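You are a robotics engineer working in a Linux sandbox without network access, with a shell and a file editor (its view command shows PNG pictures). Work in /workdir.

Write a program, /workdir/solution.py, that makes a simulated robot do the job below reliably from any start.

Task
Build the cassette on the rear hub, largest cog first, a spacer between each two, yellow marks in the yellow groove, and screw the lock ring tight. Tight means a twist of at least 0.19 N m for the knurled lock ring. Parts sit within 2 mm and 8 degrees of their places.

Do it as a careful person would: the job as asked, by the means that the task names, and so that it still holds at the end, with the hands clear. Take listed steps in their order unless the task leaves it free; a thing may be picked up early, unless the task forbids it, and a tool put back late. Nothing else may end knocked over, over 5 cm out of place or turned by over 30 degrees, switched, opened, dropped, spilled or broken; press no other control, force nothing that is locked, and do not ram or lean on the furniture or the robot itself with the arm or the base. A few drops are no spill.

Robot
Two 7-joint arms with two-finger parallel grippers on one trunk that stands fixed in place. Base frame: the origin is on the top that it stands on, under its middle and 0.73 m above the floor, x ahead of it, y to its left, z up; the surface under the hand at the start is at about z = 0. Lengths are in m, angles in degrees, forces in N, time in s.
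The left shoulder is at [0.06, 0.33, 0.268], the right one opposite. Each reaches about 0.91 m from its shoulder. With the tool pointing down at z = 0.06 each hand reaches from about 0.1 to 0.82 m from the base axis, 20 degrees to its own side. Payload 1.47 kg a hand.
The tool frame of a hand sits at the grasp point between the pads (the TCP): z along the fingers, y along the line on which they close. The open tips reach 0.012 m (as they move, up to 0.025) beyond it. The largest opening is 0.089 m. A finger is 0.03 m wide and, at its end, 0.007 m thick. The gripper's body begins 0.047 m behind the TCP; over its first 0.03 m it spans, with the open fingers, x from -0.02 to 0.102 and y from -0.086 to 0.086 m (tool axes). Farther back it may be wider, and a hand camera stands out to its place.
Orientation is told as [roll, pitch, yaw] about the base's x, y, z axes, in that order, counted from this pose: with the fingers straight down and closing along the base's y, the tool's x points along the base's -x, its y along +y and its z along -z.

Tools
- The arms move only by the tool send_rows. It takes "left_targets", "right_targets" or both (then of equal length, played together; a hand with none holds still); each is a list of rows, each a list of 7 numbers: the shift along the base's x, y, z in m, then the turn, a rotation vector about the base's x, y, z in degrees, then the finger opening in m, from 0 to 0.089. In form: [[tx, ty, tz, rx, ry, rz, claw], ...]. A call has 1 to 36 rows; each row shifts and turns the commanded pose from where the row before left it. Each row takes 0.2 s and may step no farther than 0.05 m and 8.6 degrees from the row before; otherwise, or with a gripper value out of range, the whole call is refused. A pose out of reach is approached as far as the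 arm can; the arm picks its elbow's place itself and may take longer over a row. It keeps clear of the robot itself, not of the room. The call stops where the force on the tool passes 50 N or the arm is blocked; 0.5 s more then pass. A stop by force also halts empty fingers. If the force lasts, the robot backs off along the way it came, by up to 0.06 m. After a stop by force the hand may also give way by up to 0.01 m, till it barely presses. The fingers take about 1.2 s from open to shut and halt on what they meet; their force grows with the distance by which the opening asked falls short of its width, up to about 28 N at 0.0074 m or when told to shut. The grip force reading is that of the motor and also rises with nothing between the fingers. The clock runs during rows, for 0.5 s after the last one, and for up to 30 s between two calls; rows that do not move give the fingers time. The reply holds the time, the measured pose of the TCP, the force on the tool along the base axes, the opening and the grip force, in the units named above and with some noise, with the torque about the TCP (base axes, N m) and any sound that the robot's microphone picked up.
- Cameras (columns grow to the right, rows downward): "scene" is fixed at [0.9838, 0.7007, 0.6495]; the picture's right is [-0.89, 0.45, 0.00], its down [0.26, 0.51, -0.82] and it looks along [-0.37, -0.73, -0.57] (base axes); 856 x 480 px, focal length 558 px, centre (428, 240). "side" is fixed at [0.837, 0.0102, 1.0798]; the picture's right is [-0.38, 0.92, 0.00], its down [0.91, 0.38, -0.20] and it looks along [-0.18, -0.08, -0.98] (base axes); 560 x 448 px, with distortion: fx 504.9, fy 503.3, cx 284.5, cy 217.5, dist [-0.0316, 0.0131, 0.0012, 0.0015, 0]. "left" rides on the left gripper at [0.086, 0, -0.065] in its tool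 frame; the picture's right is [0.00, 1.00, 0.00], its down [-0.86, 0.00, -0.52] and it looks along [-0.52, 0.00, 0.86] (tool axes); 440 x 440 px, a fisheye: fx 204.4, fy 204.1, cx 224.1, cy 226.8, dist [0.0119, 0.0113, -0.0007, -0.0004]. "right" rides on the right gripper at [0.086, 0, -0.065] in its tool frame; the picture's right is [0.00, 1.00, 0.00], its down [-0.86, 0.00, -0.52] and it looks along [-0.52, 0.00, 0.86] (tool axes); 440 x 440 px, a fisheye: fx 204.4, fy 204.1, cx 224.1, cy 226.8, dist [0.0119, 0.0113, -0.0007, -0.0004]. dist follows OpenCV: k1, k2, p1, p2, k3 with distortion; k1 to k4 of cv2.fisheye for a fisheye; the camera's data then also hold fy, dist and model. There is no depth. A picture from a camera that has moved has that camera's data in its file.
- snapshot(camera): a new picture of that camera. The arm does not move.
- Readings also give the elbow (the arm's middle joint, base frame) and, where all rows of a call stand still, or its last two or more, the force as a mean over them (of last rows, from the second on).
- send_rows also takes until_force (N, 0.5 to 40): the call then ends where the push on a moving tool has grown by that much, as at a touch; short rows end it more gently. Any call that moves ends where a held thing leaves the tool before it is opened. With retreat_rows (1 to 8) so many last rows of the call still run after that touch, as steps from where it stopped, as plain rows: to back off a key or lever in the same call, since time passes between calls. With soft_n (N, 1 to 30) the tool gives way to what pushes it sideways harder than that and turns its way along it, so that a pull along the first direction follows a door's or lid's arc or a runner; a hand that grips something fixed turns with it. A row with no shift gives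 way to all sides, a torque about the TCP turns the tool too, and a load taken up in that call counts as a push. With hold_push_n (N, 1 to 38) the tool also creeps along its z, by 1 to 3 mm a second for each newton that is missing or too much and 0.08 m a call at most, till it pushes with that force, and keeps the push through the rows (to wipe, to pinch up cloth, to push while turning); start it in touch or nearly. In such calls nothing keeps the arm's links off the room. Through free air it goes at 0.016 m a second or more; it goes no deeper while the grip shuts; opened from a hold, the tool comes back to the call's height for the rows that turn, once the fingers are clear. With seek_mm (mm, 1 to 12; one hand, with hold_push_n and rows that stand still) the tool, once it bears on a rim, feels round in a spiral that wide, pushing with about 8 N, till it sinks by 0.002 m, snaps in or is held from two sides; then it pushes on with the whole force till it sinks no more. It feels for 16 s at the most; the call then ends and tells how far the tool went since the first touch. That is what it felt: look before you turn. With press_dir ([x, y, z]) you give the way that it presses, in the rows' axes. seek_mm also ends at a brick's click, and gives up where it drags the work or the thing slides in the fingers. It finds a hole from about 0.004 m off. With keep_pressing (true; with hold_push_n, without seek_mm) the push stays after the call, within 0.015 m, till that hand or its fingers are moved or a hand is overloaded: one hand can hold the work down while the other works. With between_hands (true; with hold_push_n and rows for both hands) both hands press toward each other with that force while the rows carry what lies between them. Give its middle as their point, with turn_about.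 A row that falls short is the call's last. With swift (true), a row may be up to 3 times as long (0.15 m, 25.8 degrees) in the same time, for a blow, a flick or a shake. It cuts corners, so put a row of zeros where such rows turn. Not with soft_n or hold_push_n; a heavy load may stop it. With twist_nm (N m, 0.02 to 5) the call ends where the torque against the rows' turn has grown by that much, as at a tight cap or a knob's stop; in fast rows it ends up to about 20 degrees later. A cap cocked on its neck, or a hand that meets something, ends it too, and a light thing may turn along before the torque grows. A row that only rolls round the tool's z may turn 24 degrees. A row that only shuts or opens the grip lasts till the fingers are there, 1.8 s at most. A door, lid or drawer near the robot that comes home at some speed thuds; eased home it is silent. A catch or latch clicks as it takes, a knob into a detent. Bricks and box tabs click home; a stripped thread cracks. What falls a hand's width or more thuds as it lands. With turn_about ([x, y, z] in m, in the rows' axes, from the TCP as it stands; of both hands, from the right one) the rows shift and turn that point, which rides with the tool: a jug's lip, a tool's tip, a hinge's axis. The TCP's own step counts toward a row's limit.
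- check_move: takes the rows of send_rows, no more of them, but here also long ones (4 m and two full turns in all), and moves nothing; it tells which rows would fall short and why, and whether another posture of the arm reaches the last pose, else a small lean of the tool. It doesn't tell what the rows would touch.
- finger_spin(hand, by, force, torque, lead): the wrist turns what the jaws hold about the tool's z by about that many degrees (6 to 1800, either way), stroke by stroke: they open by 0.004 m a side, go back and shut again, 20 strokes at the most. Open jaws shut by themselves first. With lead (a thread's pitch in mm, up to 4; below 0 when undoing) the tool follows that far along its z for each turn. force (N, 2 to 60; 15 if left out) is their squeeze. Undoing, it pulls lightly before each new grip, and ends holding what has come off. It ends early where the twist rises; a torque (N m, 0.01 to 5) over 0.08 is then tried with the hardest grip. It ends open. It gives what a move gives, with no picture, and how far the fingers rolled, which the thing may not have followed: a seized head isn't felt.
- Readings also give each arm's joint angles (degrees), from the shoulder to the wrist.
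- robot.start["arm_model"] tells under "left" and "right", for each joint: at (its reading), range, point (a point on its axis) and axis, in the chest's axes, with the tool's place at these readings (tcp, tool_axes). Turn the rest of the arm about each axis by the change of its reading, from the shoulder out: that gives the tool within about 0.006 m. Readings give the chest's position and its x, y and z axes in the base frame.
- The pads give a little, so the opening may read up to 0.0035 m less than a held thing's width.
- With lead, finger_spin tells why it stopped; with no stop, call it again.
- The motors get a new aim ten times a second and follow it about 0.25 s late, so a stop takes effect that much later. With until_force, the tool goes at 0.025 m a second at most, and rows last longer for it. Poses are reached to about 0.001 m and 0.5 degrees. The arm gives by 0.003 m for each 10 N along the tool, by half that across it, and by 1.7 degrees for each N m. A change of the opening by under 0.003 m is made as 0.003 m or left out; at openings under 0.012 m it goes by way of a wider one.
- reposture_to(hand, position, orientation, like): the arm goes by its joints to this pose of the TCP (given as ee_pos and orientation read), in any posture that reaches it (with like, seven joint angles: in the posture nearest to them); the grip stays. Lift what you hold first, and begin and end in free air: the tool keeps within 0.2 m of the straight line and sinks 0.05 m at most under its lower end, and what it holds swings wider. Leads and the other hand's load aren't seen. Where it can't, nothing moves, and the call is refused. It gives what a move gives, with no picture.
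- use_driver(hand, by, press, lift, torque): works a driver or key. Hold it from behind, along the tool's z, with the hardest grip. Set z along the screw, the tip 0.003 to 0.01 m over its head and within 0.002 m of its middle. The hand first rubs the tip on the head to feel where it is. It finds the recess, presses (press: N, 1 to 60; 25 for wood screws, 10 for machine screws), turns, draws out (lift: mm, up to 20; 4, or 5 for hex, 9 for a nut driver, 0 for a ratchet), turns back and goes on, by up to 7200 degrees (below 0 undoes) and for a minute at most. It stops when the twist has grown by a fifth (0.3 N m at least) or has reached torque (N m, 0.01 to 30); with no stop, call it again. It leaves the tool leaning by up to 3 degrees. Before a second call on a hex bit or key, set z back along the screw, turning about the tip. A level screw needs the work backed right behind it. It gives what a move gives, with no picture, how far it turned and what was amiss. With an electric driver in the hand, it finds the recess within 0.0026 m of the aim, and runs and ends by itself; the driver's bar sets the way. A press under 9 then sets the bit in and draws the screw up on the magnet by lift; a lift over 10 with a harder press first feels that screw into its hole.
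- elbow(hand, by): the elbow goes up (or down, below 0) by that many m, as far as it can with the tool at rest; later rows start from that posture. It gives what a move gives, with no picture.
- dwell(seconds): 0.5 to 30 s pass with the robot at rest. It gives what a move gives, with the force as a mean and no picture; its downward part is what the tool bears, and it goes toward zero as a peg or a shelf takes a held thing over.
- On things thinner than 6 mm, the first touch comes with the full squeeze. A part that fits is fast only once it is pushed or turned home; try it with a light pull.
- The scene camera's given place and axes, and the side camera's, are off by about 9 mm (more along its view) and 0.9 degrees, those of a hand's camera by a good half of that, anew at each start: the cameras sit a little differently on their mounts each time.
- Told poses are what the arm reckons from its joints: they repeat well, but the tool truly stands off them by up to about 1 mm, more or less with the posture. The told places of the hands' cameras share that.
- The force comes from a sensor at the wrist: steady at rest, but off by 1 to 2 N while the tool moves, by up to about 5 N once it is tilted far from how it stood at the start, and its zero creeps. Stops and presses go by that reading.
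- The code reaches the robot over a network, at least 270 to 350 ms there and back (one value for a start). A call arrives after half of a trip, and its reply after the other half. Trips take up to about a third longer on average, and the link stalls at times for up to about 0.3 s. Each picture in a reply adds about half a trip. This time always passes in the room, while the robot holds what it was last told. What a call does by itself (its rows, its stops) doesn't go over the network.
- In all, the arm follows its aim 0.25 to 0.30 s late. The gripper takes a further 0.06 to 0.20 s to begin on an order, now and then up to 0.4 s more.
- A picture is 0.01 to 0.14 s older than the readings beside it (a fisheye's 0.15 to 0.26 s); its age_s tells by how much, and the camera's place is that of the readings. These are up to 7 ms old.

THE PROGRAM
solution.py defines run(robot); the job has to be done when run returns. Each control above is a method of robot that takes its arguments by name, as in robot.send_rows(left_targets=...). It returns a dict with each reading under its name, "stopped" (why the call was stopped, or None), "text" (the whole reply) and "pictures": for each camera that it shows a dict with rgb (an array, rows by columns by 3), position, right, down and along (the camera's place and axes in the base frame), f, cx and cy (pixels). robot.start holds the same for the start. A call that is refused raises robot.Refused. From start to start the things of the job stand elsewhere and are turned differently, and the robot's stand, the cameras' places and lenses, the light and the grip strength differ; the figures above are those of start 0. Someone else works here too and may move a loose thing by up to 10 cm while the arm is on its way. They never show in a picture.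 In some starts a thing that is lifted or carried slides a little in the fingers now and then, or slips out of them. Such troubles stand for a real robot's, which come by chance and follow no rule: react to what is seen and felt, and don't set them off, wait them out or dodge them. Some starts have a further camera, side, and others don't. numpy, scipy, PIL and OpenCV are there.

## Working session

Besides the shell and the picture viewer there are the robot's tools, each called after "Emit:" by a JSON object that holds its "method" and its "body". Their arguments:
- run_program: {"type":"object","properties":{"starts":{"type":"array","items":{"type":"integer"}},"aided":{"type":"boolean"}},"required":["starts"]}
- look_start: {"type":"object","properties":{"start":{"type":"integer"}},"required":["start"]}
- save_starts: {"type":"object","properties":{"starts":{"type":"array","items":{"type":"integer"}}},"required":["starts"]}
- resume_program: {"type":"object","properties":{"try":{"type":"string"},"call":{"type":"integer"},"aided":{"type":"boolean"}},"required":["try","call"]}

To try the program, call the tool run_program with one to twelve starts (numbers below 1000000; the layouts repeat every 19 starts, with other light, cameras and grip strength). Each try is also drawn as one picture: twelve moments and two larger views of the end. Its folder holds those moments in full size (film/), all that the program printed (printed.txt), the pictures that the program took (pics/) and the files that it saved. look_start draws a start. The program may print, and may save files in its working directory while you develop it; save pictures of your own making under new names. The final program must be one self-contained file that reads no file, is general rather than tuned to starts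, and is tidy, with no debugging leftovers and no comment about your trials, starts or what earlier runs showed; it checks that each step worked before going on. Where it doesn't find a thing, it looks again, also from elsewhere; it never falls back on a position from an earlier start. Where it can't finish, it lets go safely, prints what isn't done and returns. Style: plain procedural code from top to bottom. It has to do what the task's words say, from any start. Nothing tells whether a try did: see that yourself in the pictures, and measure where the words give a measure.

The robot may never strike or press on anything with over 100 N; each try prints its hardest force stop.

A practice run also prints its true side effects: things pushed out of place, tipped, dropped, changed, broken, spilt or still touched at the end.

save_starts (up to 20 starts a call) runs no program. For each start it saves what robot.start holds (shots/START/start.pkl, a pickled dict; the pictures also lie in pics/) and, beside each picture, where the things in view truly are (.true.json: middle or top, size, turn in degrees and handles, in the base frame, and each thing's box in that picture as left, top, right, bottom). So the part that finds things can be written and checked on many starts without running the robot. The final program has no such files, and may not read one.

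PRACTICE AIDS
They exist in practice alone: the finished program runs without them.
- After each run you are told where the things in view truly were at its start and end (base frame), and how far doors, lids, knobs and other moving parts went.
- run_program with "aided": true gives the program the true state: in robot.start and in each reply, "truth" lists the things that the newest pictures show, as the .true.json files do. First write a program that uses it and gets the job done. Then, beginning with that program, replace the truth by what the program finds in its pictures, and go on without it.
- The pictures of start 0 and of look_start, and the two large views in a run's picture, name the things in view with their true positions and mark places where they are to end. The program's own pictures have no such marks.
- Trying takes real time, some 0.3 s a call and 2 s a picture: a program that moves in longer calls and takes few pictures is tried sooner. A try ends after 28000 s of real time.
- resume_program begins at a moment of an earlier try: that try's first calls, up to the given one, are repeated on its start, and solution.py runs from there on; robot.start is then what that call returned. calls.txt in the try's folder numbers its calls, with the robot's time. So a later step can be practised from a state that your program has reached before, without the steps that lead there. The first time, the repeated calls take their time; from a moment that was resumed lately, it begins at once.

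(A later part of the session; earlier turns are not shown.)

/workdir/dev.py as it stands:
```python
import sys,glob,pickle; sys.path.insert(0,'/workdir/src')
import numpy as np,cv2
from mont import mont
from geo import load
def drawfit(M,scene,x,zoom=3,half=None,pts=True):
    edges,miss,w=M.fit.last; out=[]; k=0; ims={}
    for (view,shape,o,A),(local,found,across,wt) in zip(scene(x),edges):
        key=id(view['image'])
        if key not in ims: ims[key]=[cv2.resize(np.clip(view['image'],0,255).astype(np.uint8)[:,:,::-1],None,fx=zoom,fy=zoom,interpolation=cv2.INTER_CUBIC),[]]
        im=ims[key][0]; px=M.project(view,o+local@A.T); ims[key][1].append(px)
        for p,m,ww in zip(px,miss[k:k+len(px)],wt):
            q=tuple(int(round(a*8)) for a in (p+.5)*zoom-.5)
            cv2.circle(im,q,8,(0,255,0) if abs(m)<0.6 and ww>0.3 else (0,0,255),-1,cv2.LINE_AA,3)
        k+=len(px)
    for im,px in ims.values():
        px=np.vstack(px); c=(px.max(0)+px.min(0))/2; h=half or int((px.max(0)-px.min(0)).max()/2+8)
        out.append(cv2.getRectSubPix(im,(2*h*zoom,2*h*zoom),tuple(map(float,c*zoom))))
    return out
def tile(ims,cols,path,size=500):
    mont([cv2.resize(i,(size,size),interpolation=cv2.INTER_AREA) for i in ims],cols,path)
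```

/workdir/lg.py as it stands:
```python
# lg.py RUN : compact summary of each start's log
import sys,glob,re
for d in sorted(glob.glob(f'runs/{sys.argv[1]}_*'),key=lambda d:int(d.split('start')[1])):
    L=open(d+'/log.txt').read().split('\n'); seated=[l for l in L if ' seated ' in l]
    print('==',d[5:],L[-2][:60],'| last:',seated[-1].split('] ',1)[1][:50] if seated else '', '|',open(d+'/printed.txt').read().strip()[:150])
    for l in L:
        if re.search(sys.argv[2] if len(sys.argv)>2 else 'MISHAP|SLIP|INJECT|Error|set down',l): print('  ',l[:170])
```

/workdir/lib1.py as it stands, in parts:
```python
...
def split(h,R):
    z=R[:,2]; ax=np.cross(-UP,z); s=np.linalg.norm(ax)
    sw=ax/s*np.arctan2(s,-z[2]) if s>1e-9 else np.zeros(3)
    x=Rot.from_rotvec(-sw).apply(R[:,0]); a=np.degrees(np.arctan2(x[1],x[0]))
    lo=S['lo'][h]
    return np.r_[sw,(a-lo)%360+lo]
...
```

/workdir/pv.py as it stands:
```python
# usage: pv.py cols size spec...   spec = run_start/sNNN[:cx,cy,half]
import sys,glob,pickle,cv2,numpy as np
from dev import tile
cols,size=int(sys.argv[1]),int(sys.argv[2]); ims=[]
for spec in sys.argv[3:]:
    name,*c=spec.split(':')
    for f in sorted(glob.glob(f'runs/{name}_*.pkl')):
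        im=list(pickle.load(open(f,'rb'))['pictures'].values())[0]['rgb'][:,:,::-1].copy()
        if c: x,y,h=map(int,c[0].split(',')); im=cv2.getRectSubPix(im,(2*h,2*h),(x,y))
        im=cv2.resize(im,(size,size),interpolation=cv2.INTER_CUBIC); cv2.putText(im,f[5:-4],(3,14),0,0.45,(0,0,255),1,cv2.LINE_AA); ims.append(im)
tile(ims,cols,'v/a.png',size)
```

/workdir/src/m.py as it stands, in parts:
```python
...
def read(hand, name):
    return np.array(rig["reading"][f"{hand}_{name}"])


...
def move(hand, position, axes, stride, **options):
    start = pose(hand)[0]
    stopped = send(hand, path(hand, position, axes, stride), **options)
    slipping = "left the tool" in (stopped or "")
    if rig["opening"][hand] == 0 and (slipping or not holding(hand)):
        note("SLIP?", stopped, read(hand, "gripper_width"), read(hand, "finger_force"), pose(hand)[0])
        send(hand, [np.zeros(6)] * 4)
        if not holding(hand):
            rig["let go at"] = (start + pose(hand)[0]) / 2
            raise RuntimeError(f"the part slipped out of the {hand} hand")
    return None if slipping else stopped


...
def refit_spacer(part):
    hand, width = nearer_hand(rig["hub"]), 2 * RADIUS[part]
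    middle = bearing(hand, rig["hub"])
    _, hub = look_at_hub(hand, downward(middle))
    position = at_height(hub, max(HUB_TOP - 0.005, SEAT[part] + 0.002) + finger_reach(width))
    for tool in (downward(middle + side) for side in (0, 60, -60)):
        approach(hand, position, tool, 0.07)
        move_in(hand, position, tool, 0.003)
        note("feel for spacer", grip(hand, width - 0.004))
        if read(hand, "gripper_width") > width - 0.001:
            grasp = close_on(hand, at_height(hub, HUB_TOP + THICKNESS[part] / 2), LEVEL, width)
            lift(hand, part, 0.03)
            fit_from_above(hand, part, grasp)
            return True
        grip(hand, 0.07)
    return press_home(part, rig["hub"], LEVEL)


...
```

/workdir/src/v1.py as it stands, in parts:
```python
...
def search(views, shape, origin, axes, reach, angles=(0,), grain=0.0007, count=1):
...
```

Emit:
{"method": "run_program", "body": {"starts": [45,50,30,49,54,55,56,58,59,60], "aided": true}}

```text
start 45: the program ran to its end; ended at 1493 s after 637 calls; force stops 0; side effects: none; picture: runs/025_start45/film.png
truly, at the start (base frame, m): rear hub middle [0.424, -0.016, 0.068], turned 82.0 degrees; twenty eight tooth cog middle [0.385, -0.3, 0.067], turned -93.0 degrees; twenty four tooth cog middle [0.436, -0.303, 0.059], turned -93.0 degrees; twenty one tooth cog middle [0.592, -0.311, 0.053], turned -93.0 degrees; eighteen tooth cog middle [0.488, -0.305, 0.047], turned -93.0 degrees; sixteen tooth cog middle [0.54, -0.308, 0.043], turned -93.0 degrees; fourteen tooth cog middle [0.403, -0.171, 0.022], turned 122.0 degrees; thirteen tooth cog middle [0.587, -0.18, 0.022], turned 37.0 degrees; twelve tooth cog middle [0.495, -0.176, 0.022], turned 157.0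 degrees; cassette spacer middle [0.551, 0.122, 0.023], turned 87.0 degrees; cassette spacer middle [0.556, 0.202, 0.023], turned 87.0 degrees; cassette spacer middle [0.561, 0.282, 0.023], turned 87.0 degrees; cassette spacer middle [0.472, 0.127, 0.023], turned 87.0 degrees; cassette spacer middle [0.476, 0.207, 0.023], turned 87.0 degrees; cassette spacer middle [0.481, 0.287, 0.023], turned 87.0 degrees; cassette spacer middle [0.392, 0.132, 0.023], turned 87.0 degrees
truly, at the end (base frame, m): rear hub middle [0.424, -0.016, 0.068], turned 82.0 degrees; twenty eight tooth cog middle [0.424, -0.015, 0.093], turned 83.0 degrees; twenty four tooth cog middle [0.424, -0.016, 0.098], turned 82.0 degrees; twenty one tooth cog middle [0.424, -0.015, 0.103], turned 83.0 degrees; eighteen tooth cog middle [0.424, -0.016, 0.107], turned 82.0 degrees; sixteen tooth cog middle [0.425, -0.016, 0.112], turned 82.0 degrees; fourteen tooth cog middle [0.424, -0.016, 0.116], turned 82.0 degrees; thirteen tooth cog middle [0.424, -0.015, 0.121], turned 83.0 degrees; twelve tooth cog middle [0.424, -0.015, 0.126], turned 82.0 degrees; cassette spacer middle [0.424, -0.015, 0.095], turned -41.0 degrees; cassette spacer middle [0.424, -0.016, 0.109], turned -4.0 degrees; cassette spacer middle [0.424, -0.015, 0.119], turned 9.0 degrees; cassette spacer middle [0.424, -0.016, 0.1], turned 9.0 degrees; cassette spacer middle [0.424, -0.016, 0.114], turned 89.0 degrees; cassette spacer middle [0.424, -0.015, 0.124], turned 9.0 degrees; cassette spacer middle [0.424, -0.016, 0.105], turned -3.0 degrees

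start 50: the program ran to its end; ended at 1455 s after 612 calls; force stops 0; side effects: none; picture: runs/025_start50/film.png
truly, at the start (base frame, m): rear hub middle [0.445, -0.03, 0.068], turned 79.0 degrees; twenty eight tooth cog middle [0.386, -0.316, 0.067], turned -93.0 degrees; twenty four tooth cog middle [0.438, -0.319, 0.059], turned -93.0 degrees; twenty one tooth cog middle [0.594, -0.326, 0.053], turned -93.0 degrees; eighteen tooth cog middle [0.49, -0.321, 0.047], turned -93.0 degrees; sixteen tooth cog middle [0.542, -0.324, 0.043], turned -93.0 degrees; fourteen tooth cog middle [0.404, -0.187, 0.022], turned 122.0 degrees; thirteen tooth cog middle [0.588, -0.196, 0.022], turned 37.0 degrees; twelve tooth cog middle [0.496, -0.191, 0.022], turned 157.0 degrees; cassette spacer middle [0.554, 0.139, 0.023], turned 83.0 degrees; cassette spacer middle [0.563, 0.218, 0.023], turned 83.0 degrees; cassette spacer middle [0.573, 0.298, 0.023], turned 83.0 degrees; cassette spacer middle [0.474, 0.149, 0.023], turned 83.0 degrees; cassette spacer middle [0.484, 0.228, 0.023], turned 83.0 degrees; cassette spacer middle [0.494, 0.307, 0.023], turned 83.0 degrees; cassette spacer middle [0.395, 0.158, 0.023], turned 83.0 degrees
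truly, at the end (base frame, m): rear hub middle [0.445, -0.03, 0.068], turned 79.0 degrees; twenty eight tooth cog middle [0.445, -0.029, 0.093], turned -102.0 degrees; twenty four tooth cog middle [0.445, -0.03, 0.098], turned 80.0 degrees; twenty one tooth cog middle [0.445, -0.03, 0.103], turned 80.0 degrees; eighteen tooth cog middle [0.445, -0.03, 0.107], turned 78.0 degrees; sixteen tooth cog middle [0.445, -0.03, 0.112], turned 79.0 degrees; fourteen tooth cog middle [0.445, -0.03, 0.116], turned 79.0 degrees; thirteen tooth cog middle [0.445, -0.03, 0.121], turned 79.0 degrees; twelve tooth cog middle [0.445, -0.03, 0.126], turned 78.0 degrees; cassette spacer middle [0.445, -0.03, 0.095], turned 93.0 degrees; cassette spacer middle [0.445, -0.03, 0.109], turned 3.0 degrees; cassette spacer middle [0.445, -0.029, 0.119], turned 4.0 degrees; cassette spacer middle [0.445, -0.03, 0.1], turned 4.0 degrees; cassette spacer middle [0.445, -0.029, 0.114], turned 4.0 degrees; cassette spacer middle [0.445, -0.03, 0.124], turned -2.0 degrees; cassette spacer middle [0.445, -0.03, 0.105], turned 4.0 degrees

start 30: the program ran to its end; ended at 871 s after 447 calls; force stops 0; side effects: none; picture: runs/025_start30/film.png
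truly, at the start (base frame, m): rear hub middle [0.564, -0.012, 0.068], turned 101.0 degrees; twenty eight tooth cog middle [0.477, -0.294, 0.067], turned -90.0 degrees; twenty four tooth cog middle [0.529, -0.294, 0.059], turned -90.0 degrees; twenty one tooth cog middle [0.685, -0.295, 0.053], turned -90.0 degrees; eighteen tooth cog middle [0.581, -0.294, 0.047], turned -90.0 degrees; sixteen tooth cog middle [0.633, -0.294, 0.043], turned -90.0 degrees; fourteen tooth cog middle [0.489, -0.164, 0.022], turned 125.0 degrees; thirteen tooth cog middle [0.673, -0.165, 0.022], turned 40.0 degrees; twelve tooth cog middle [0.581, -0.164, 0.022], turned 160.0 degrees; cassette spacer middle [0.646, 0.134, 0.023], turned 83.0 degrees; cassette spacer middle [0.655, 0.214, 0.023], turned 83.0 degrees; cassette spacer middle [0.665, 0.293, 0.023], turned 83.0 degrees; cassette spacer middle [0.567, 0.144, 0.023], turned 83.0 degrees; cassette spacer middle [0.576, 0.223, 0.023], turned 83.0 degrees; cassette spacer middle [0.585, 0.303, 0.023], turned 83.0 degrees; cassette spacer middle [0.487, 0.153, 0.023], turned 83.0 degrees
truly, at the end (base frame, m): rear hub middle [0.564, -0.012, 0.068], turned 101.0 degrees; twenty eight tooth cog middle [0.564, -0.012, 0.093], turned 102.0 degrees; twenty four tooth cog middle [0.564, -0.012, 0.098], turned 102.0 degrees; twenty one tooth cog middle [0.564, -0.012, 0.103], turned 102.0 degrees; eighteen tooth cog middle [0.442, 0.385, 0.001], turned -173.0 degrees; sixteen tooth cog middle [0.632, -0.294, 0.043], turned -90.0 degrees; fourteen tooth cog middle [0.489, -0.164, 0.022], turned 125.0 degrees; thirteen tooth cog middle [0.673, -0.165, 0.022], turned 40.0 degrees; twelve tooth cog middle [0.581, -0.164, 0.022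], turned 160.0 degrees; cassette spacer middle [0.564, -0.013, 0.095], turned -136.0 degrees; cassette spacer middle [0.655, 0.214, 0.023], turned 83.0 degrees; cassette spacer middle [0.665, 0.293, 0.023], turned 83.0 degrees; cassette spacer middle [0.564, -0.012, 0.1], turned 4.0 degrees; cassette spacer middle [0.576, 0.223, 0.023], turned 83.0 degrees; cassette spacer middle [0.585, 0.303, 0.023], turned 83.0 degrees; cassette spacer middle [0.569, -0.01, 0.122], turned 12.0 degrees
Stopped at 18: it would not go into its place. Not fitted: [18, 'spacer 4', 16, 'spacer 5', 14, 'spacer 6', 13, 'spacer 7', 12, 'lock ring']
, line 1220, in run
    free_hands(part)
    ~~~~~~~~~~^^^^^^
  File "solution.py", line 916, in free_hands
    withdraw(hand)
    ~~~~~~~~^^^^^^
  File "solution.py", line 904, in withdraw
    rise(hand, TRAVEL)
    ~~~~^^^^^^^^^^^^^^
  File "solution.py", line 479, in rise
    go(hand, within_reach(hand, at_height(position, z), tool[:, 2]), tool)
    ~~^^^^^^^^^^^^^^^^^^^^^^^^^^^^^^^^^^^^^^^^^^^^^^^^^^^^^^^^^^^^^^^^^^^^
  File "solution.py", line 453, in go
    raise RuntimeError(f"the {hand} arm does not reach {position.round(2)}")
RuntimeError: the left arm does not reach [0.39 0.39 0.18]

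start 49: the program ran to its end; ended at 798 s after 283 calls; force stops 0; side effects: none; picture: runs/025_start49/film.png
truly, at the start (base frame, m): rear hub middle [0.564, -0.012, 0.068], turned 101.0 degrees; twenty eight tooth cog middle [0.477, -0.294, 0.067], turned -90.0 degrees; twenty four tooth cog middle [0.529, -0.294, 0.059], turned -90.0 degrees; twenty one tooth cog middle [0.685, -0.295, 0.053], turned -90.0 degrees; eighteen tooth cog middle [0.581, -0.294, 0.047], turned -90.0 degrees; sixteen tooth cog middle [0.633, -0.294, 0.043], turned -90.0 degrees; fourteen tooth cog middle [0.489, -0.164, 0.022], turned 125.0 degrees; thirteen tooth cog middle [0.673, -0.165, 0.022], turned 40.0 degrees; twelve tooth cog middle [0.581, -0.164, 0.022], turned 160.0 degrees; cassette spacer middle [0.646, 0.134, 0.023], turned 83.0 degrees; cassette spacer middle [0.655, 0.214, 0.023], turned 83.0 degrees; cassette spacer middle [0.665, 0.293, 0.023], turned 83.0 degrees; cassette spacer middle [0.567, 0.144, 0.023], turned 83.0 degrees; cassette spacer middle [0.576, 0.223, 0.023], turned 83.0 degrees; cassette spacer middle [0.585, 0.303, 0.023], turned 83.0 degrees; cassette spacer middle [0.487, 0.153, 0.023], turned 83.0 degrees
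truly, at the end (base frame, m): rear hub middle [0.564, -0.012, 0.068], turned 101.0 degrees; twenty eight tooth cog middle [0.564, -0.012, 0.093], turned 100.0 degrees; twenty four tooth cog middle [0.529, -0.294, 0.06], turned -90.0 degrees; twenty one tooth cog middle [0.685, -0.295, 0.053], turned -90.0 degrees; eighteen tooth cog middle [0.581, -0.294, 0.047], turned -90.0 degrees; sixteen tooth cog middle [0.633, -0.294, 0.043], turned -90.0 degrees; fourteen tooth cog middle [0.489, -0.164, 0.022], turned 125.0 degrees; thirteen tooth cog middle [0.673, -0.165, 0.022], turned 40.0 degrees; twelve tooth cog middle [0.581, -0.164, 0.022], turned 160.0 degrees; cassette spacer middle [0.566, 0.005, 0.115], turned -22.0 degrees; cassette spacer middle [0.655, 0.214, 0.023], turned 83.0 degrees; cassette spacer middle [0.665, 0.293, 0.023], turned 83.0 degrees; cassette spacer middle [0.567, 0.144, 0.023], turned 83.0 degrees; cassette spacer middle [0.576, 0.223, 0.023], turned 83.0 degrees; cassette spacer middle [0.585, 0.303, 0.023], turned 83.0 degrees; cassette spacer middle [0.487, 0.153, 0.023], turned 83.0 degrees
Stopped at spacer 1: it is nowhere to be seen. Not fitted: ['spacer 1', 24, 'spacer 2', 21, 'spacer 3', 18, 'spacer 4', 16, 'spacer 5', 14, 'spacer 6', 13, 'spacer 7', 12, 'lock ring']

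start 54: the program ran to its end; ended at 1195 s after 458 calls; force stops 0; side effects: none; picture: runs/025_start54/film.png
truly, at the start (base frame, m): rear hub middle [0.553, -0.028, 0.068], turned 102.0 degrees; twenty eight tooth cog middle [0.481, -0.317, 0.067], turned -93.0 degrees; twenty four tooth cog middle [0.532, -0.32, 0.059], turned -93.0 degrees; twenty one tooth cog middle [0.688, -0.328, 0.053], turned -93.0 degrees; eighteen tooth cog middle [0.584, -0.323, 0.047], turned -93.0 degrees; sixteen tooth cog middle [0.636, -0.325, 0.043], turned -93.0 degrees; fourteen tooth cog middle [0.5, -0.187, 0.022], turned 122.0 degrees; thirteen tooth cog middle [0.684, -0.198, 0.022], turned 37.0 degrees; twelve tooth cog middle [0.592, -0.193, 0.022], turned 157.0 degrees; cassette spacer middle [0.646, 0.117, 0.023], turned 87.0 degrees; cassette spacer middle [0.65, 0.197, 0.023], turned 87.0 degrees; cassette spacer middle [0.654, 0.277, 0.023], turned 87.0 degrees; cassette spacer middle [0.566, 0.122, 0.023], turned 87.0 degrees; cassette spacer middle [0.57, 0.202, 0.023], turned 87.0 degrees; cassette spacer middle [0.574, 0.281, 0.023], turned 87.0 degrees; cassette spacer middle [0.486, 0.126, 0.023], turned 87.0 degrees
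truly, at the end (base frame, m): rear hub middle [0.549, -0.033, 0.068], turned 102.0 degrees; twenty eight tooth cog middle [0.549, -0.033, 0.093], turned 103.0 degrees; twenty four tooth cog middle [0.549, -0.033, 0.098], turned 103.0 degrees; twenty one tooth cog middle [0.549, -0.033, 0.103], turned 102.0 degrees; eighteen tooth cog middle [0.584, -0.322, 0.047], turned -93.0 degrees; sixteen tooth cog middle [0.636, -0.325, 0.043], turned -93.0 degrees; fourteen tooth cog middle [0.5, -0.187, 0.022], turned 122.0 degrees; thirteen tooth cog middle [0.683, -0.198, 0.022], turned 37.0 degrees; twelve tooth cog middle [0.592, -0.193, 0.022], turned 157.0 degrees; cassette spacer middle [0.549, -0.033, 0.095], turned -20.0 degrees; cassette spacer middle [0.65, 0.197, 0.023], turned 87.0 degrees; cassette spacer middle [0.654, 0.277, 0.023], turned 87.0 degrees; cassette spacer middle [0.549, -0.033, 0.1], turned 8.0 degrees; cassette spacer middle [0.57, 0.202, 0.023], turned 87.0 degrees; cassette spacer middle [0.574, 0.281, 0.023], turned 87.0 degrees; cassette spacer middle [0.552, -0.025, 0.122], turned -22.0 degrees
Stopped at spacer 3: it is nowhere to be seen. Not fitted: ['spacer 3', 18, 'spacer 4', 16, 'spacer 5', 14, 'spacer 6', 13, 'spacer 7', 12, 'lock ring']

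start 55: the program ran to its end; ended at 776 s after 272 calls; force stops 0; side effects: none; picture: runs/025_start55/film.png
truly, at the start (base frame, m): rear hub middle [0.595, 0.083, 0.068], turned 85.0 degrees; twenty eight tooth cog middle [0.473, -0.199, 0.067], turned -100.0 degrees; twenty four tooth cog middle [0.525, -0.208, 0.059], turned -100.0 degrees; twenty one tooth cog middle [0.678, -0.236, 0.053], turned -100.0 degrees; eighteen tooth cog middle [0.576, -0.218, 0.047], turned -100.0 degrees; sixteen tooth cog middle [0.627, -0.227, 0.043], turned -100.0 degrees; fourteen tooth cog middle [0.508, -0.073, 0.022], turned 115.0 degrees; thirteen tooth cog middle [0.69, -0.106, 0.022], turned 30.0 degrees; twelve tooth cog middle [0.599, -0.09, 0.022], turned 150.0 degrees; cassette spacer middle [0.652, 0.224, 0.023], turned 82.0 degrees; cassette spacer middle [0.663, 0.303, 0.023], turned 82.0 degrees; cassette spacer middle [0.674, 0.383, 0.023], turned 82.0 degrees; cassette spacer middle [0.573, 0.235, 0.023], turned 82.0 degrees; cassette spacer middle [0.584, 0.314, 0.023], turned 82.0 degrees; cassette spacer middle [0.595, 0.394, 0.023], turned 82.0 degrees; cassette spacer middle [0.494, 0.246, 0.023], turned 82.0 degrees
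truly, at the end (base frame, m): rear hub middle [0.595, 0.083, 0.068], turned 85.0 degrees; twenty eight tooth cog middle [0.595, 0.084, 0.093], turned 85.0 degrees; twenty four tooth cog middle [0.525, -0.208, 0.059], turned -100.0 degrees; twenty one tooth cog middle [0.678, -0.236, 0.053], turned -100.0 degrees; eighteen tooth cog middle [0.576, -0.218, 0.047], turned -100.0 degrees; sixteen tooth cog middle [0.627, -0.227, 0.043], turned -100.0 degrees; fourteen tooth cog middle [0.508, -0.073, 0.022], turned 115.0 degrees; thirteen tooth cog middle [0.69, -0.106, 0.022], turned 30.0 degrees; twelve tooth cog middle [0.599, -0.09, 0.022], turned 150.0 degrees; cassette spacer middle [0.591, 0.069, 0.115], turned -5.0 degrees; cassette spacer middle [0.663, 0.303, 0.023], turned 82.0 degrees; cassette spacer middle [0.674, 0.383, 0.023], turned 82.0 degrees; cassette spacer middle [0.573, 0.235, 0.023], turned 82.0 degrees; cassette spacer middle [0.584, 0.314, 0.023], turned 82.0 degrees; cassette spacer middle [0.595, 0.394, 0.023], turned 82.0 degrees; cassette spacer middle [0.494, 0.246, 0.023], turned 82.0 degrees
Stopped at spacer 1: it is nowhere to be seen. Not fitted: ['spacer 1', 24, 'spacer 2', 21, 'spacer 3', 18, 'spacer 4', 16, 'spacer 5', 14, 'spacer 6', 13, 'spacer 7', 12, 'lock ring']

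start 56: the program ran to its end; ended at 972 s after 352 calls; force stops 0; side effects: none; picture: runs/025_start56/film.png
truly, at the start (base frame, m): rear hub middle [0.539, 0.015, 0.068], turned 96.0 degrees; twenty eight tooth cog middle [0.472, -0.287, 0.067], turned -84.0 degrees; twenty four tooth cog middle [0.524, -0.282, 0.059], turned -84.0 degrees; twenty one tooth cog middle [0.679, -0.267, 0.053], turned -84.0 degrees; eighteen tooth cog middle [0.575, -0.277, 0.047], turned -84.0 degrees; sixteen tooth cog middle [0.627, -0.272, 0.043], turned -84.0 degrees; fourteen tooth cog middle [0.471, -0.157, 0.022], turned 131.0 degrees; thirteen tooth cog middle [0.654, -0.138, 0.022], turned 46.0 degrees; twelve tooth cog middle [0.562, -0.148, 0.022], turned 166.0 degrees; cassette spacer middle [0.671, 0.191, 0.023], turned 94.0 degrees; cassette spacer middle [0.665, 0.271, 0.023], turned 94.0 degrees; cassette spacer middle [0.659, 0.351, 0.023], turned 94.0 degrees; cassette spacer middle [0.591, 0.185, 0.023], turned 94.0 degrees; cassette spacer middle [0.585, 0.265, 0.023], turned 94.0 degrees; cassette spacer middle [0.579, 0.345, 0.023], turned 94.0 degrees; cassette spacer middle [0.511, 0.179, 0.023], turned 94.0 degrees
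truly, at the end (base frame, m): rear hub middle [0.498, 0.055, 0.068], turned 95.0 degrees; twenty eight tooth cog middle [0.498, 0.055, 0.093], turned 95.0 degrees; twenty four tooth cog middle [0.498, 0.055, 0.098], turned 96.0 degrees; twenty one tooth cog middle [0.679, -0.267, 0.053], turned -84.0 degrees; eighteen tooth cog middle [0.575, -0.277, 0.047], turned -84.0 degrees; sixteen tooth cog middle [0.627, -0.272, 0.043], turned -84.0 degrees; fourteen tooth cog middle [0.471, -0.157, 0.022], turned 131.0 degrees; thirteen tooth cog middle [0.654, -0.138, 0.022], turned 46.0 degrees; twelve tooth cog middle [0.562, -0.148, 0.022], turned 166.0 degrees; cassette spacer middle [0.671, 0.191, 0.023], turned 94.0 degrees; cassette spacer middle [0.665, 0.271, 0.023], turned 94.0 degrees; cassette spacer middle [0.659, 0.351, 0.023], turned 94.0 degrees; cassette spacer middle [0.497, 0.036, 0.12], turned -26.0 degrees; cassette spacer middle [0.585, 0.265, 0.023], turned 94.0 degrees; cassette spacer middle [0.579, 0.345, 0.023], turned 94.0 degrees; cassette spacer middle [0.498, 0.055, 0.095], turned 92.0 degrees
Stopped at spacer 2: it is nowhere to be seen. Not fitted: ['spacer 2', 21, 'spacer 3', 18, 'spacer 4', 16, 'spacer 5', 14, 'spacer 6', 13, 'spacer 7', 12, 'lock ring']

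start 58: the program ran to its end; ended at 1125 s after 426 calls; force stops 0; side effects: none; picture: runs/025_start58/film.png
truly, at the start (base frame, m): rear hub middle [0.583, 0.136, 0.068], turned 84.0 degrees; twenty eight tooth cog middle [0.472, -0.218, 0.067], turned -74.0 degrees; twenty four tooth cog middle [0.522, -0.204, 0.059], turned -74.0 degrees; twenty one tooth cog middle [0.672, -0.161, 0.053], turned -74.0 degrees; eighteen tooth cog middle [0.572, -0.189, 0.047], turned -74.0 degrees; sixteen tooth cog middle [0.622, -0.175, 0.043], turned -74.0 degrees; fourteen tooth cog middle [0.448, -0.09, 0.022], turned 141.0 degrees; thirteen tooth cog middle [0.624, -0.039, 0.022], turned 56.0 degrees; twelve tooth cog middle [0.536, -0.065, 0.022], turned 176.0 degrees; cassette spacer middle [0.668, 0.283, 0.023], turned 86.0 degrees; cassette spacer middle [0.674, 0.363, 0.023], turned 86.0 degrees; cassette spacer middle [0.68, 0.443, 0.023], turned 86.0 degrees; cassette spacer middle [0.589, 0.289, 0.023], turned 86.0 degrees; cassette spacer middle [0.594, 0.369, 0.023], turned 86.0 degrees; cassette spacer middle [0.6, 0.448, 0.023], turned 86.0 degrees; cassette spacer middle [0.509, 0.294, 0.023], turned 86.0 degrees
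truly, at the end (base frame, m): rear hub middle [0.583, 0.136, 0.068], turned 84.0 degrees; twenty eight tooth cog middle [0.583, 0.136, 0.093], turned 85.0 degrees; twenty four tooth cog middle [0.582, 0.136, 0.098], turned 85.0 degrees; twenty one tooth cog middle [0.582, 0.136, 0.103], turned 85.0 degrees; eighteen tooth cog middle [0.572, -0.189, 0.047], turned -74.0 degrees; sixteen tooth cog middle [0.622, -0.175, 0.043], turned -74.0 degrees; fourteen tooth cog middle [0.448, -0.09, 0.022], turned 141.0 degrees; thirteen tooth cog middle [0.624, -0.039, 0.022], turned 56.0 degrees; twelve tooth cog middle [0.536, -0.065, 0.022], turned 176.0 degrees; cassette spacer middle [0.583, 0.136, 0.095], turned 4.0 degrees; cassette spacer middle [0.674, 0.363, 0.023], turned 86.0 degrees; cassette spacer middle [0.68, 0.443, 0.023], turned 86.0 degrees; cassette spacer middle [0.582, 0.136, 0.1], turned 24.0 degrees; cassette spacer middle [0.594, 0.369, 0.023], turned 86.0 degrees; cassette spacer middle [0.6, 0.448, 0.023], turned 86.0 degrees; cassette spacer middle [0.583, 0.141, 0.121], turned 83.0 degrees
Stopped at spacer 3: it is nowhere to be seen. Not fitted: ['spacer 3', 18, 'spacer 4', 16, 'spacer 5', 14, 'spacer 6', 13, 'spacer 7', 12, 'lock ring']

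start 59: the program ran to its end; ended at 2662 s after 1073 calls; force stops 0; side effects: none; picture: runs/025_start59/film.png
truly, at the start (base frame, m): rear hub middle [0.573, -0.041, 0.068], turned 93.0 degrees; twenty eight tooth cog middle [0.472, -0.31, 0.067], turned -91.0 degrees; twenty four tooth cog middle [0.524, -0.311, 0.059], turned -91.0 degrees; twenty one tooth cog middle [0.68, -0.315, 0.053], turned -91.0 degrees; eighteen tooth cog middle [0.576, -0.312, 0.047], turned -91.0 degrees; sixteen tooth cog middle [0.628, -0.314, 0.043], turned -91.0 degrees; fourteen tooth cog middle [0.487, -0.181, 0.022], turned 124.0 degrees; thirteen tooth cog middle [0.671, -0.184, 0.022], turned 39.0 degrees; twelve tooth cog middle [0.579, -0.182, 0.022], turned 159.0 degrees; cassette spacer middle [0.643, 0.126, 0.023], turned 84.0 degrees; cassette spacer middle [0.651, 0.205, 0.023], turned 84.0 degrees; cassette spacer middle [0.659, 0.285, 0.023], turned 84.0 degrees; cassette spacer middle [0.564, 0.134, 0.023], turned 84.0 degrees; cassette spacer middle [0.572, 0.213, 0.023], turned 84.0 degrees; cassette spacer middle [0.58, 0.293, 0.023], turned 84.0 degrees; cassette spacer middle [0.484, 0.142, 0.023], turned 84.0 degrees
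truly, at the end (base frame, m): rear hub middle [0.573, -0.041, 0.068], turned 93.0 degrees; twenty eight tooth cog middle [0.573, -0.041, 0.093], turned -87.0 degrees; twenty four tooth cog middle [0.573, -0.041, 0.098], turned 92.0 degrees; twenty one tooth cog middle [0.573, -0.041, 0.103], turned 93.0 degrees; eighteen tooth cog middle [0.573, -0.041, 0.107], turned 93.0 degrees; sixteen tooth cog middle [0.574, -0.04, 0.131], turned 95.0 degrees; fourteen tooth cog middle [0.487, -0.18, 0.022], turned 123.0 degrees; thirteen tooth cog middle [0.671, -0.185, 0.022], turned 38.0 degrees; twelve tooth cog middle [0.579, -0.183, 0.022], turned 158.0 degrees; cassette spacer middle [0.573, -0.041, 0.095], turned 4.0 degrees; cassette spacer middle [0.579, -0.035, 0.123], turned -8.0 degrees; cassette spacer middle [0.66, 0.283, 0.023], turned 87.0 degrees; cassette spacer middle [0.573, -0.041, 0.1], turned 5.0 degrees; cassette spacer middle [0.577, 0.207, 0.023], turned 87.0 degrees; cassette spacer middle [0.581, 0.287, 0.023], turned 87.0 degrees; cassette spacer middle [0.573, -0.041, 0.105], turned 11.0 degrees
Stopped at 16: it would not go into its place. Not fitted: [16, 'spacer 5', 14, 'spacer 6', 13, 'spacer 7', 12, 'lock ring']

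start 60: the program ran to its end; ended at 1288 s after 552 calls; force stops 0; side effects: none; picture: runs/025_start60/film.png
truly, at the start (base frame, m): rear hub middle [0.569, 0.019, 0.068], turned 97.0 degrees; twenty eight tooth cog middle [0.474, -0.279, 0.067], turned -90.0 degrees; twenty four tooth cog middle [0.526, -0.279, 0.059], turned -90.0 degrees; twenty one tooth cog middle [0.682, -0.28, 0.053], turned -90.0 degrees; eighteen tooth cog middle [0.578, -0.279, 0.047], turned -90.0 degrees; sixteen tooth cog middle [0.63, -0.28, 0.043], turned -90.0 degrees; fourteen tooth cog middle [0.487, -0.149, 0.022], turned 125.0 degrees; thirteen tooth cog middle [0.671, -0.15, 0.022], turned 40.0 degrees; twelve tooth cog middle [0.579, -0.149, 0.022], turned 160.0 degrees; cassette spacer middle [0.659, 0.163, 0.023], turned 84.0 degrees; cassette spacer middle [0.666, 0.242, 0.023], turned 84.0 degrees; cassette spacer middle [0.674, 0.322, 0.023], turned 84.0 degrees; cassette spacer middle [0.579, 0.171, 0.023], turned 84.0 degrees; cassette spacer middle [0.587, 0.25, 0.023], turned 84.0 degrees; cassette spacer middle [0.595, 0.33, 0.023], turned 84.0 degrees; cassette spacer middle [0.499, 0.178, 0.023], turned 84.0 degrees
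truly, at the end (base frame, m): rear hub middle [0.569, 0.019, 0.068], turned 97.0 degrees; twenty eight tooth cog middle [0.569, 0.019, 0.093], turned 98.0 degrees; twenty four tooth cog middle [0.569, 0.019, 0.098], turned 98.0 degrees; twenty one tooth cog middle [0.569, 0.019, 0.103], turned 98.0 degrees; eighteen tooth cog middle [0.569, 0.019, 0.107], turned 98.0 degrees; sixteen tooth cog middle [0.569, 0.02, 0.112], turned 97.0 degrees; fourteen tooth cog middle [0.569, 0.019, 0.116], turned 97.0 degrees; thirteen tooth cog middle [0.569, 0.02, 0.121], turned 97.0 degrees; twelve tooth cog middle [0.569, 0.019, 0.126], turned 97.0 degrees; cassette spacer middle [0.569, 0.019, 0.095], turned 7.0 degrees; cassette spacer middle [0.569, 0.019, 0.109], turned -6.0 degrees; cassette spacer middle [0.569, 0.019, 0.119], turned 5.0 degrees; cassette spacer middle [0.569, 0.019, 0.1], turned 6.0 degrees; cassette spacer middle [0.569, 0.019, 0.114], turned 6.0 degrees; cassette spacer middle [0.569, 0.02, 0.124], turned 5.0 degrees; cassette spacer middle [0.569, 0.019, 0.105], turned 7.0 degrees
```

```bash
cd /workdir; python3 lg.py 025 'INJECT|feel for|pressed|MISHAP|set down' | cut -d']' -f2- | cut -c1-70 | sed 's/ MISHAP/ M/; s/feel for spacer/ffs/; s/the part/it/' | awk '{ if ($0 ~ /real|Stopped|last/) {n=0; print ""; print "==", $0} else {n++; if (n<=22) printf "%s;", $0} }'; echo; grep -h weight runs/025_*/log.txt | awk '{print $NF}' | sort -n | tail -8 | tr '\n' ' '
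```

```text
==  real 1110.04 | last: seated spacer 3 0.773 | Stopped at 18: it would 
, line 12; INJECT at hub [0.82 5.44 0.  ]; M spacer 1 dropped at hub; ffs 0.038; ffs 0.0407; M spacer 1 it does not sit straight in the fingers; set down right [ 0.56 -0.43  0.  ]; M spacer 1 the fingers did not get it; INJECT at hub [1.84 1.47 0.  ]; M spacer 3 dropped at hub; M 18 the cog does not go on the hub; set down left [0.44 0.39 0.  ]; M 18 the left arm does not reach [0.39 0.39 0.18]; M 18 the left arm does not reach [0.39 0.39 0.18]; M 18 the left arm does not reach [0.39 0.39 0.18]; M 18 the left arm does not reach [0.39 0.39 0.18]; M 18 the left arm does not reach [0.39 0.39 0.18]; M 18 the left arm does not reach [0.39 0.39 0.18]; M 18 the left arm does not reach [0.39 0.39 0.18]; M 18 the left arm does not reach [0.39 0.39 0.18]; M 18 the left arm does not reach [0.39 0.39 0.18]; M 18 the left arm does not reach [0.39 0.39 0.18];
==  real 2360.03 | last: seated 12 0.871 [-0.15  0.02  0.38] 0.213 -0.435
 INJECT at hub [-0.74 -2.14  0.  ]; M spacer 1 dropped at hub; ffs 0.0392; ffs 0.038; ffs 0.0369; pressed 16.58 [-1.1 -1.2  2.8]; M spacer 1 it is no longer there; INJECT left 1 7; M spacer 5 it slipped out of the left hand; INJECT left 2 8; M spacer 7 it slipped out of the left hand;
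==  real 1147.59 | last: seated spacer 1 0.0937 | Stopped at spacer 1: it
 INJECT at hub [-1.86  3.08  0.  ]; M spacer 1 dropped at hub; ffs 0.0381; ffs 0.0381; ffs 0.0376; pressed -3.63 [-0.8  1.3  3.3];
==  real 2361.79 | last: seated 12 0.85 [-0.17 -0.19  0.61] 0.266 -0.372 
 INJECT right 6 12; M 28 it slipped out of the right hand; M 28 the left arm was stopped (stopped in row 11 (left hand): th; set down left [0.42 0.44 0.  ]; M 28 it is not in its place; INJECT left 0 6; M spacer 1 it slipped out of the left hand; INJECT at hub [-0.52 -2.78  0.  ]; M spacer 6 dropped at hub; INJECT at hub [ 1.87 -4.08  0.  ]; M spacer 7 dropped at hub; ffs 0.0374; ffs 0.0363; ffs 0.0378; pressed -0.425 [ 0.  -0.1  0.9];
==  real 1682.52 | last: seated spacer 3 0.112 | Stopped at spacer 3: it 
 INJECT at hub [0.98 1.18 0.  ]; M spacer 1 dropped at hub; ffs 0.041; M spacer 1 it does not sit straight in the fingers; set down right [ 0.48 -0.45  0.  ]; M spacer 1 it slipped out of the right hand; INJECT at hub [-2.45  1.08  0.  ]; M spacer 3 dropped at hub; ffs 0.0382; ffs 0.0392; ffs 0.0374; pressed -2.82 [3.7 6.  5.5];
==  real 1135.74 | last: seated spacer 1 0.206 | Stopped at spacer 1: it 
 INJECT at hub [ 1.17 -0.77  0.  ]; M spacer 1 dropped at hub; ffs 0.0379; ffs 0.0379; ffs 0.0384; pressed -2.93 [-0.9 -2.9  1.9];
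==  real 1421.75 | last: seated spacer 2 0.206 | Stopped at spacer 2: it 
 INJECT at hub [ 1.29 -4.88  0.  ]; M spacer 2 dropped at hub; ffs 0.0371; ffs 0.0371; ffs 0.0381; pressed 0.875 [-8.5  2.2 16.6]; M spacer 2 it is not in its place;
==  real 1604.07 | last: seated spacer 3 0.14 | Stopped at spacer 3: it i
 INJECT at hub [-0.88  0.99  0.  ]; M spacer 2 dropped at hub; INJECT at hub [0.03 2.77 0.  ]; M spacer 3 dropped at hub; ffs 0.0375; ffs 0.0375; ffs 0.0393; pressed -3.42 [1.7 6.2 8. ];
==  real 3534.94 | last: seated 16 0.297 [ 0.15  0.06 10.27] 0.473 2.67 |
 INJECT right 3 9; M 28 it slipped out of the right hand; INJECT right 5 11; M 28 it slipped out of the right hand; INJECT at hub [2.67 2.73 0.  ]; M spacer 4 dropped at hub; M 16 the cog does not go on the hub; set down left [0.5  0.39 0.  ]; M 16 the fingers did not get it; M 16 the fingers met something beside it; M 16 the fingers met something beside it; M 16 it slipped out of the left hand; M 16 the fingers did not get it; M 16 it does not go on the hub; set down left [0.5  0.39 0.  ]; M 16 it does not go on the hub; set down left [0.5  0.39 0.  ]; M 16 the fingers did not get it; M 16 the fingers did not get it; M 16 it slipped out of the left hand; M 16 it does not go on the hub; set down left [0.5  0.39 0.  ];
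==  real 2202.27 | last: seated 12 0.809 [ 0.19 -0.29  0.51] 0.256 -0.079
 INJECT at hub [-0.24 -1.23  0.  ]; M spacer 3 dropped at hub;
1.20 1.30 1.40 1.40 1.40 1.50 1.50 1.60 
```

```bash
cd /workdir && python3 - <<'EOF' > /tmp/specs
import glob,re
for d in sorted(glob.glob('runs/025_*')):
    L=open(d+'/log.txt').read().split('\n')
    for i,l in enumerate(L):
        if 'INJECT at hub' in l:
            n=next(x for x in L[i:] if ' seated ' in x)
            print(d[5:]+'/s%03d:222,190,55'%int(re.search(r'p(\d+)\]',n)[1]), n.split()[-1])
EOF
cat /tmp/specs | awk '{printf "%s %s; ", substr($1,10,7), $2}'; python3 pv.py 5 260 $(cut -d' ' -f1 /tmp/specs)
```

```text
30/s026 0.0858; 30/s058 0.773; 45/s026 0.0698; 49/s026 0.0937; 50/s093 0.98; 50/s103 0.0599; 54/s026 0.146; 54/s056 0.112; 55/s026 0.206; 56/s041 0.261; 58/s038 1.00; 58/s048 0.14; 59/s069 0.654; 60/s049 0.978; 
```

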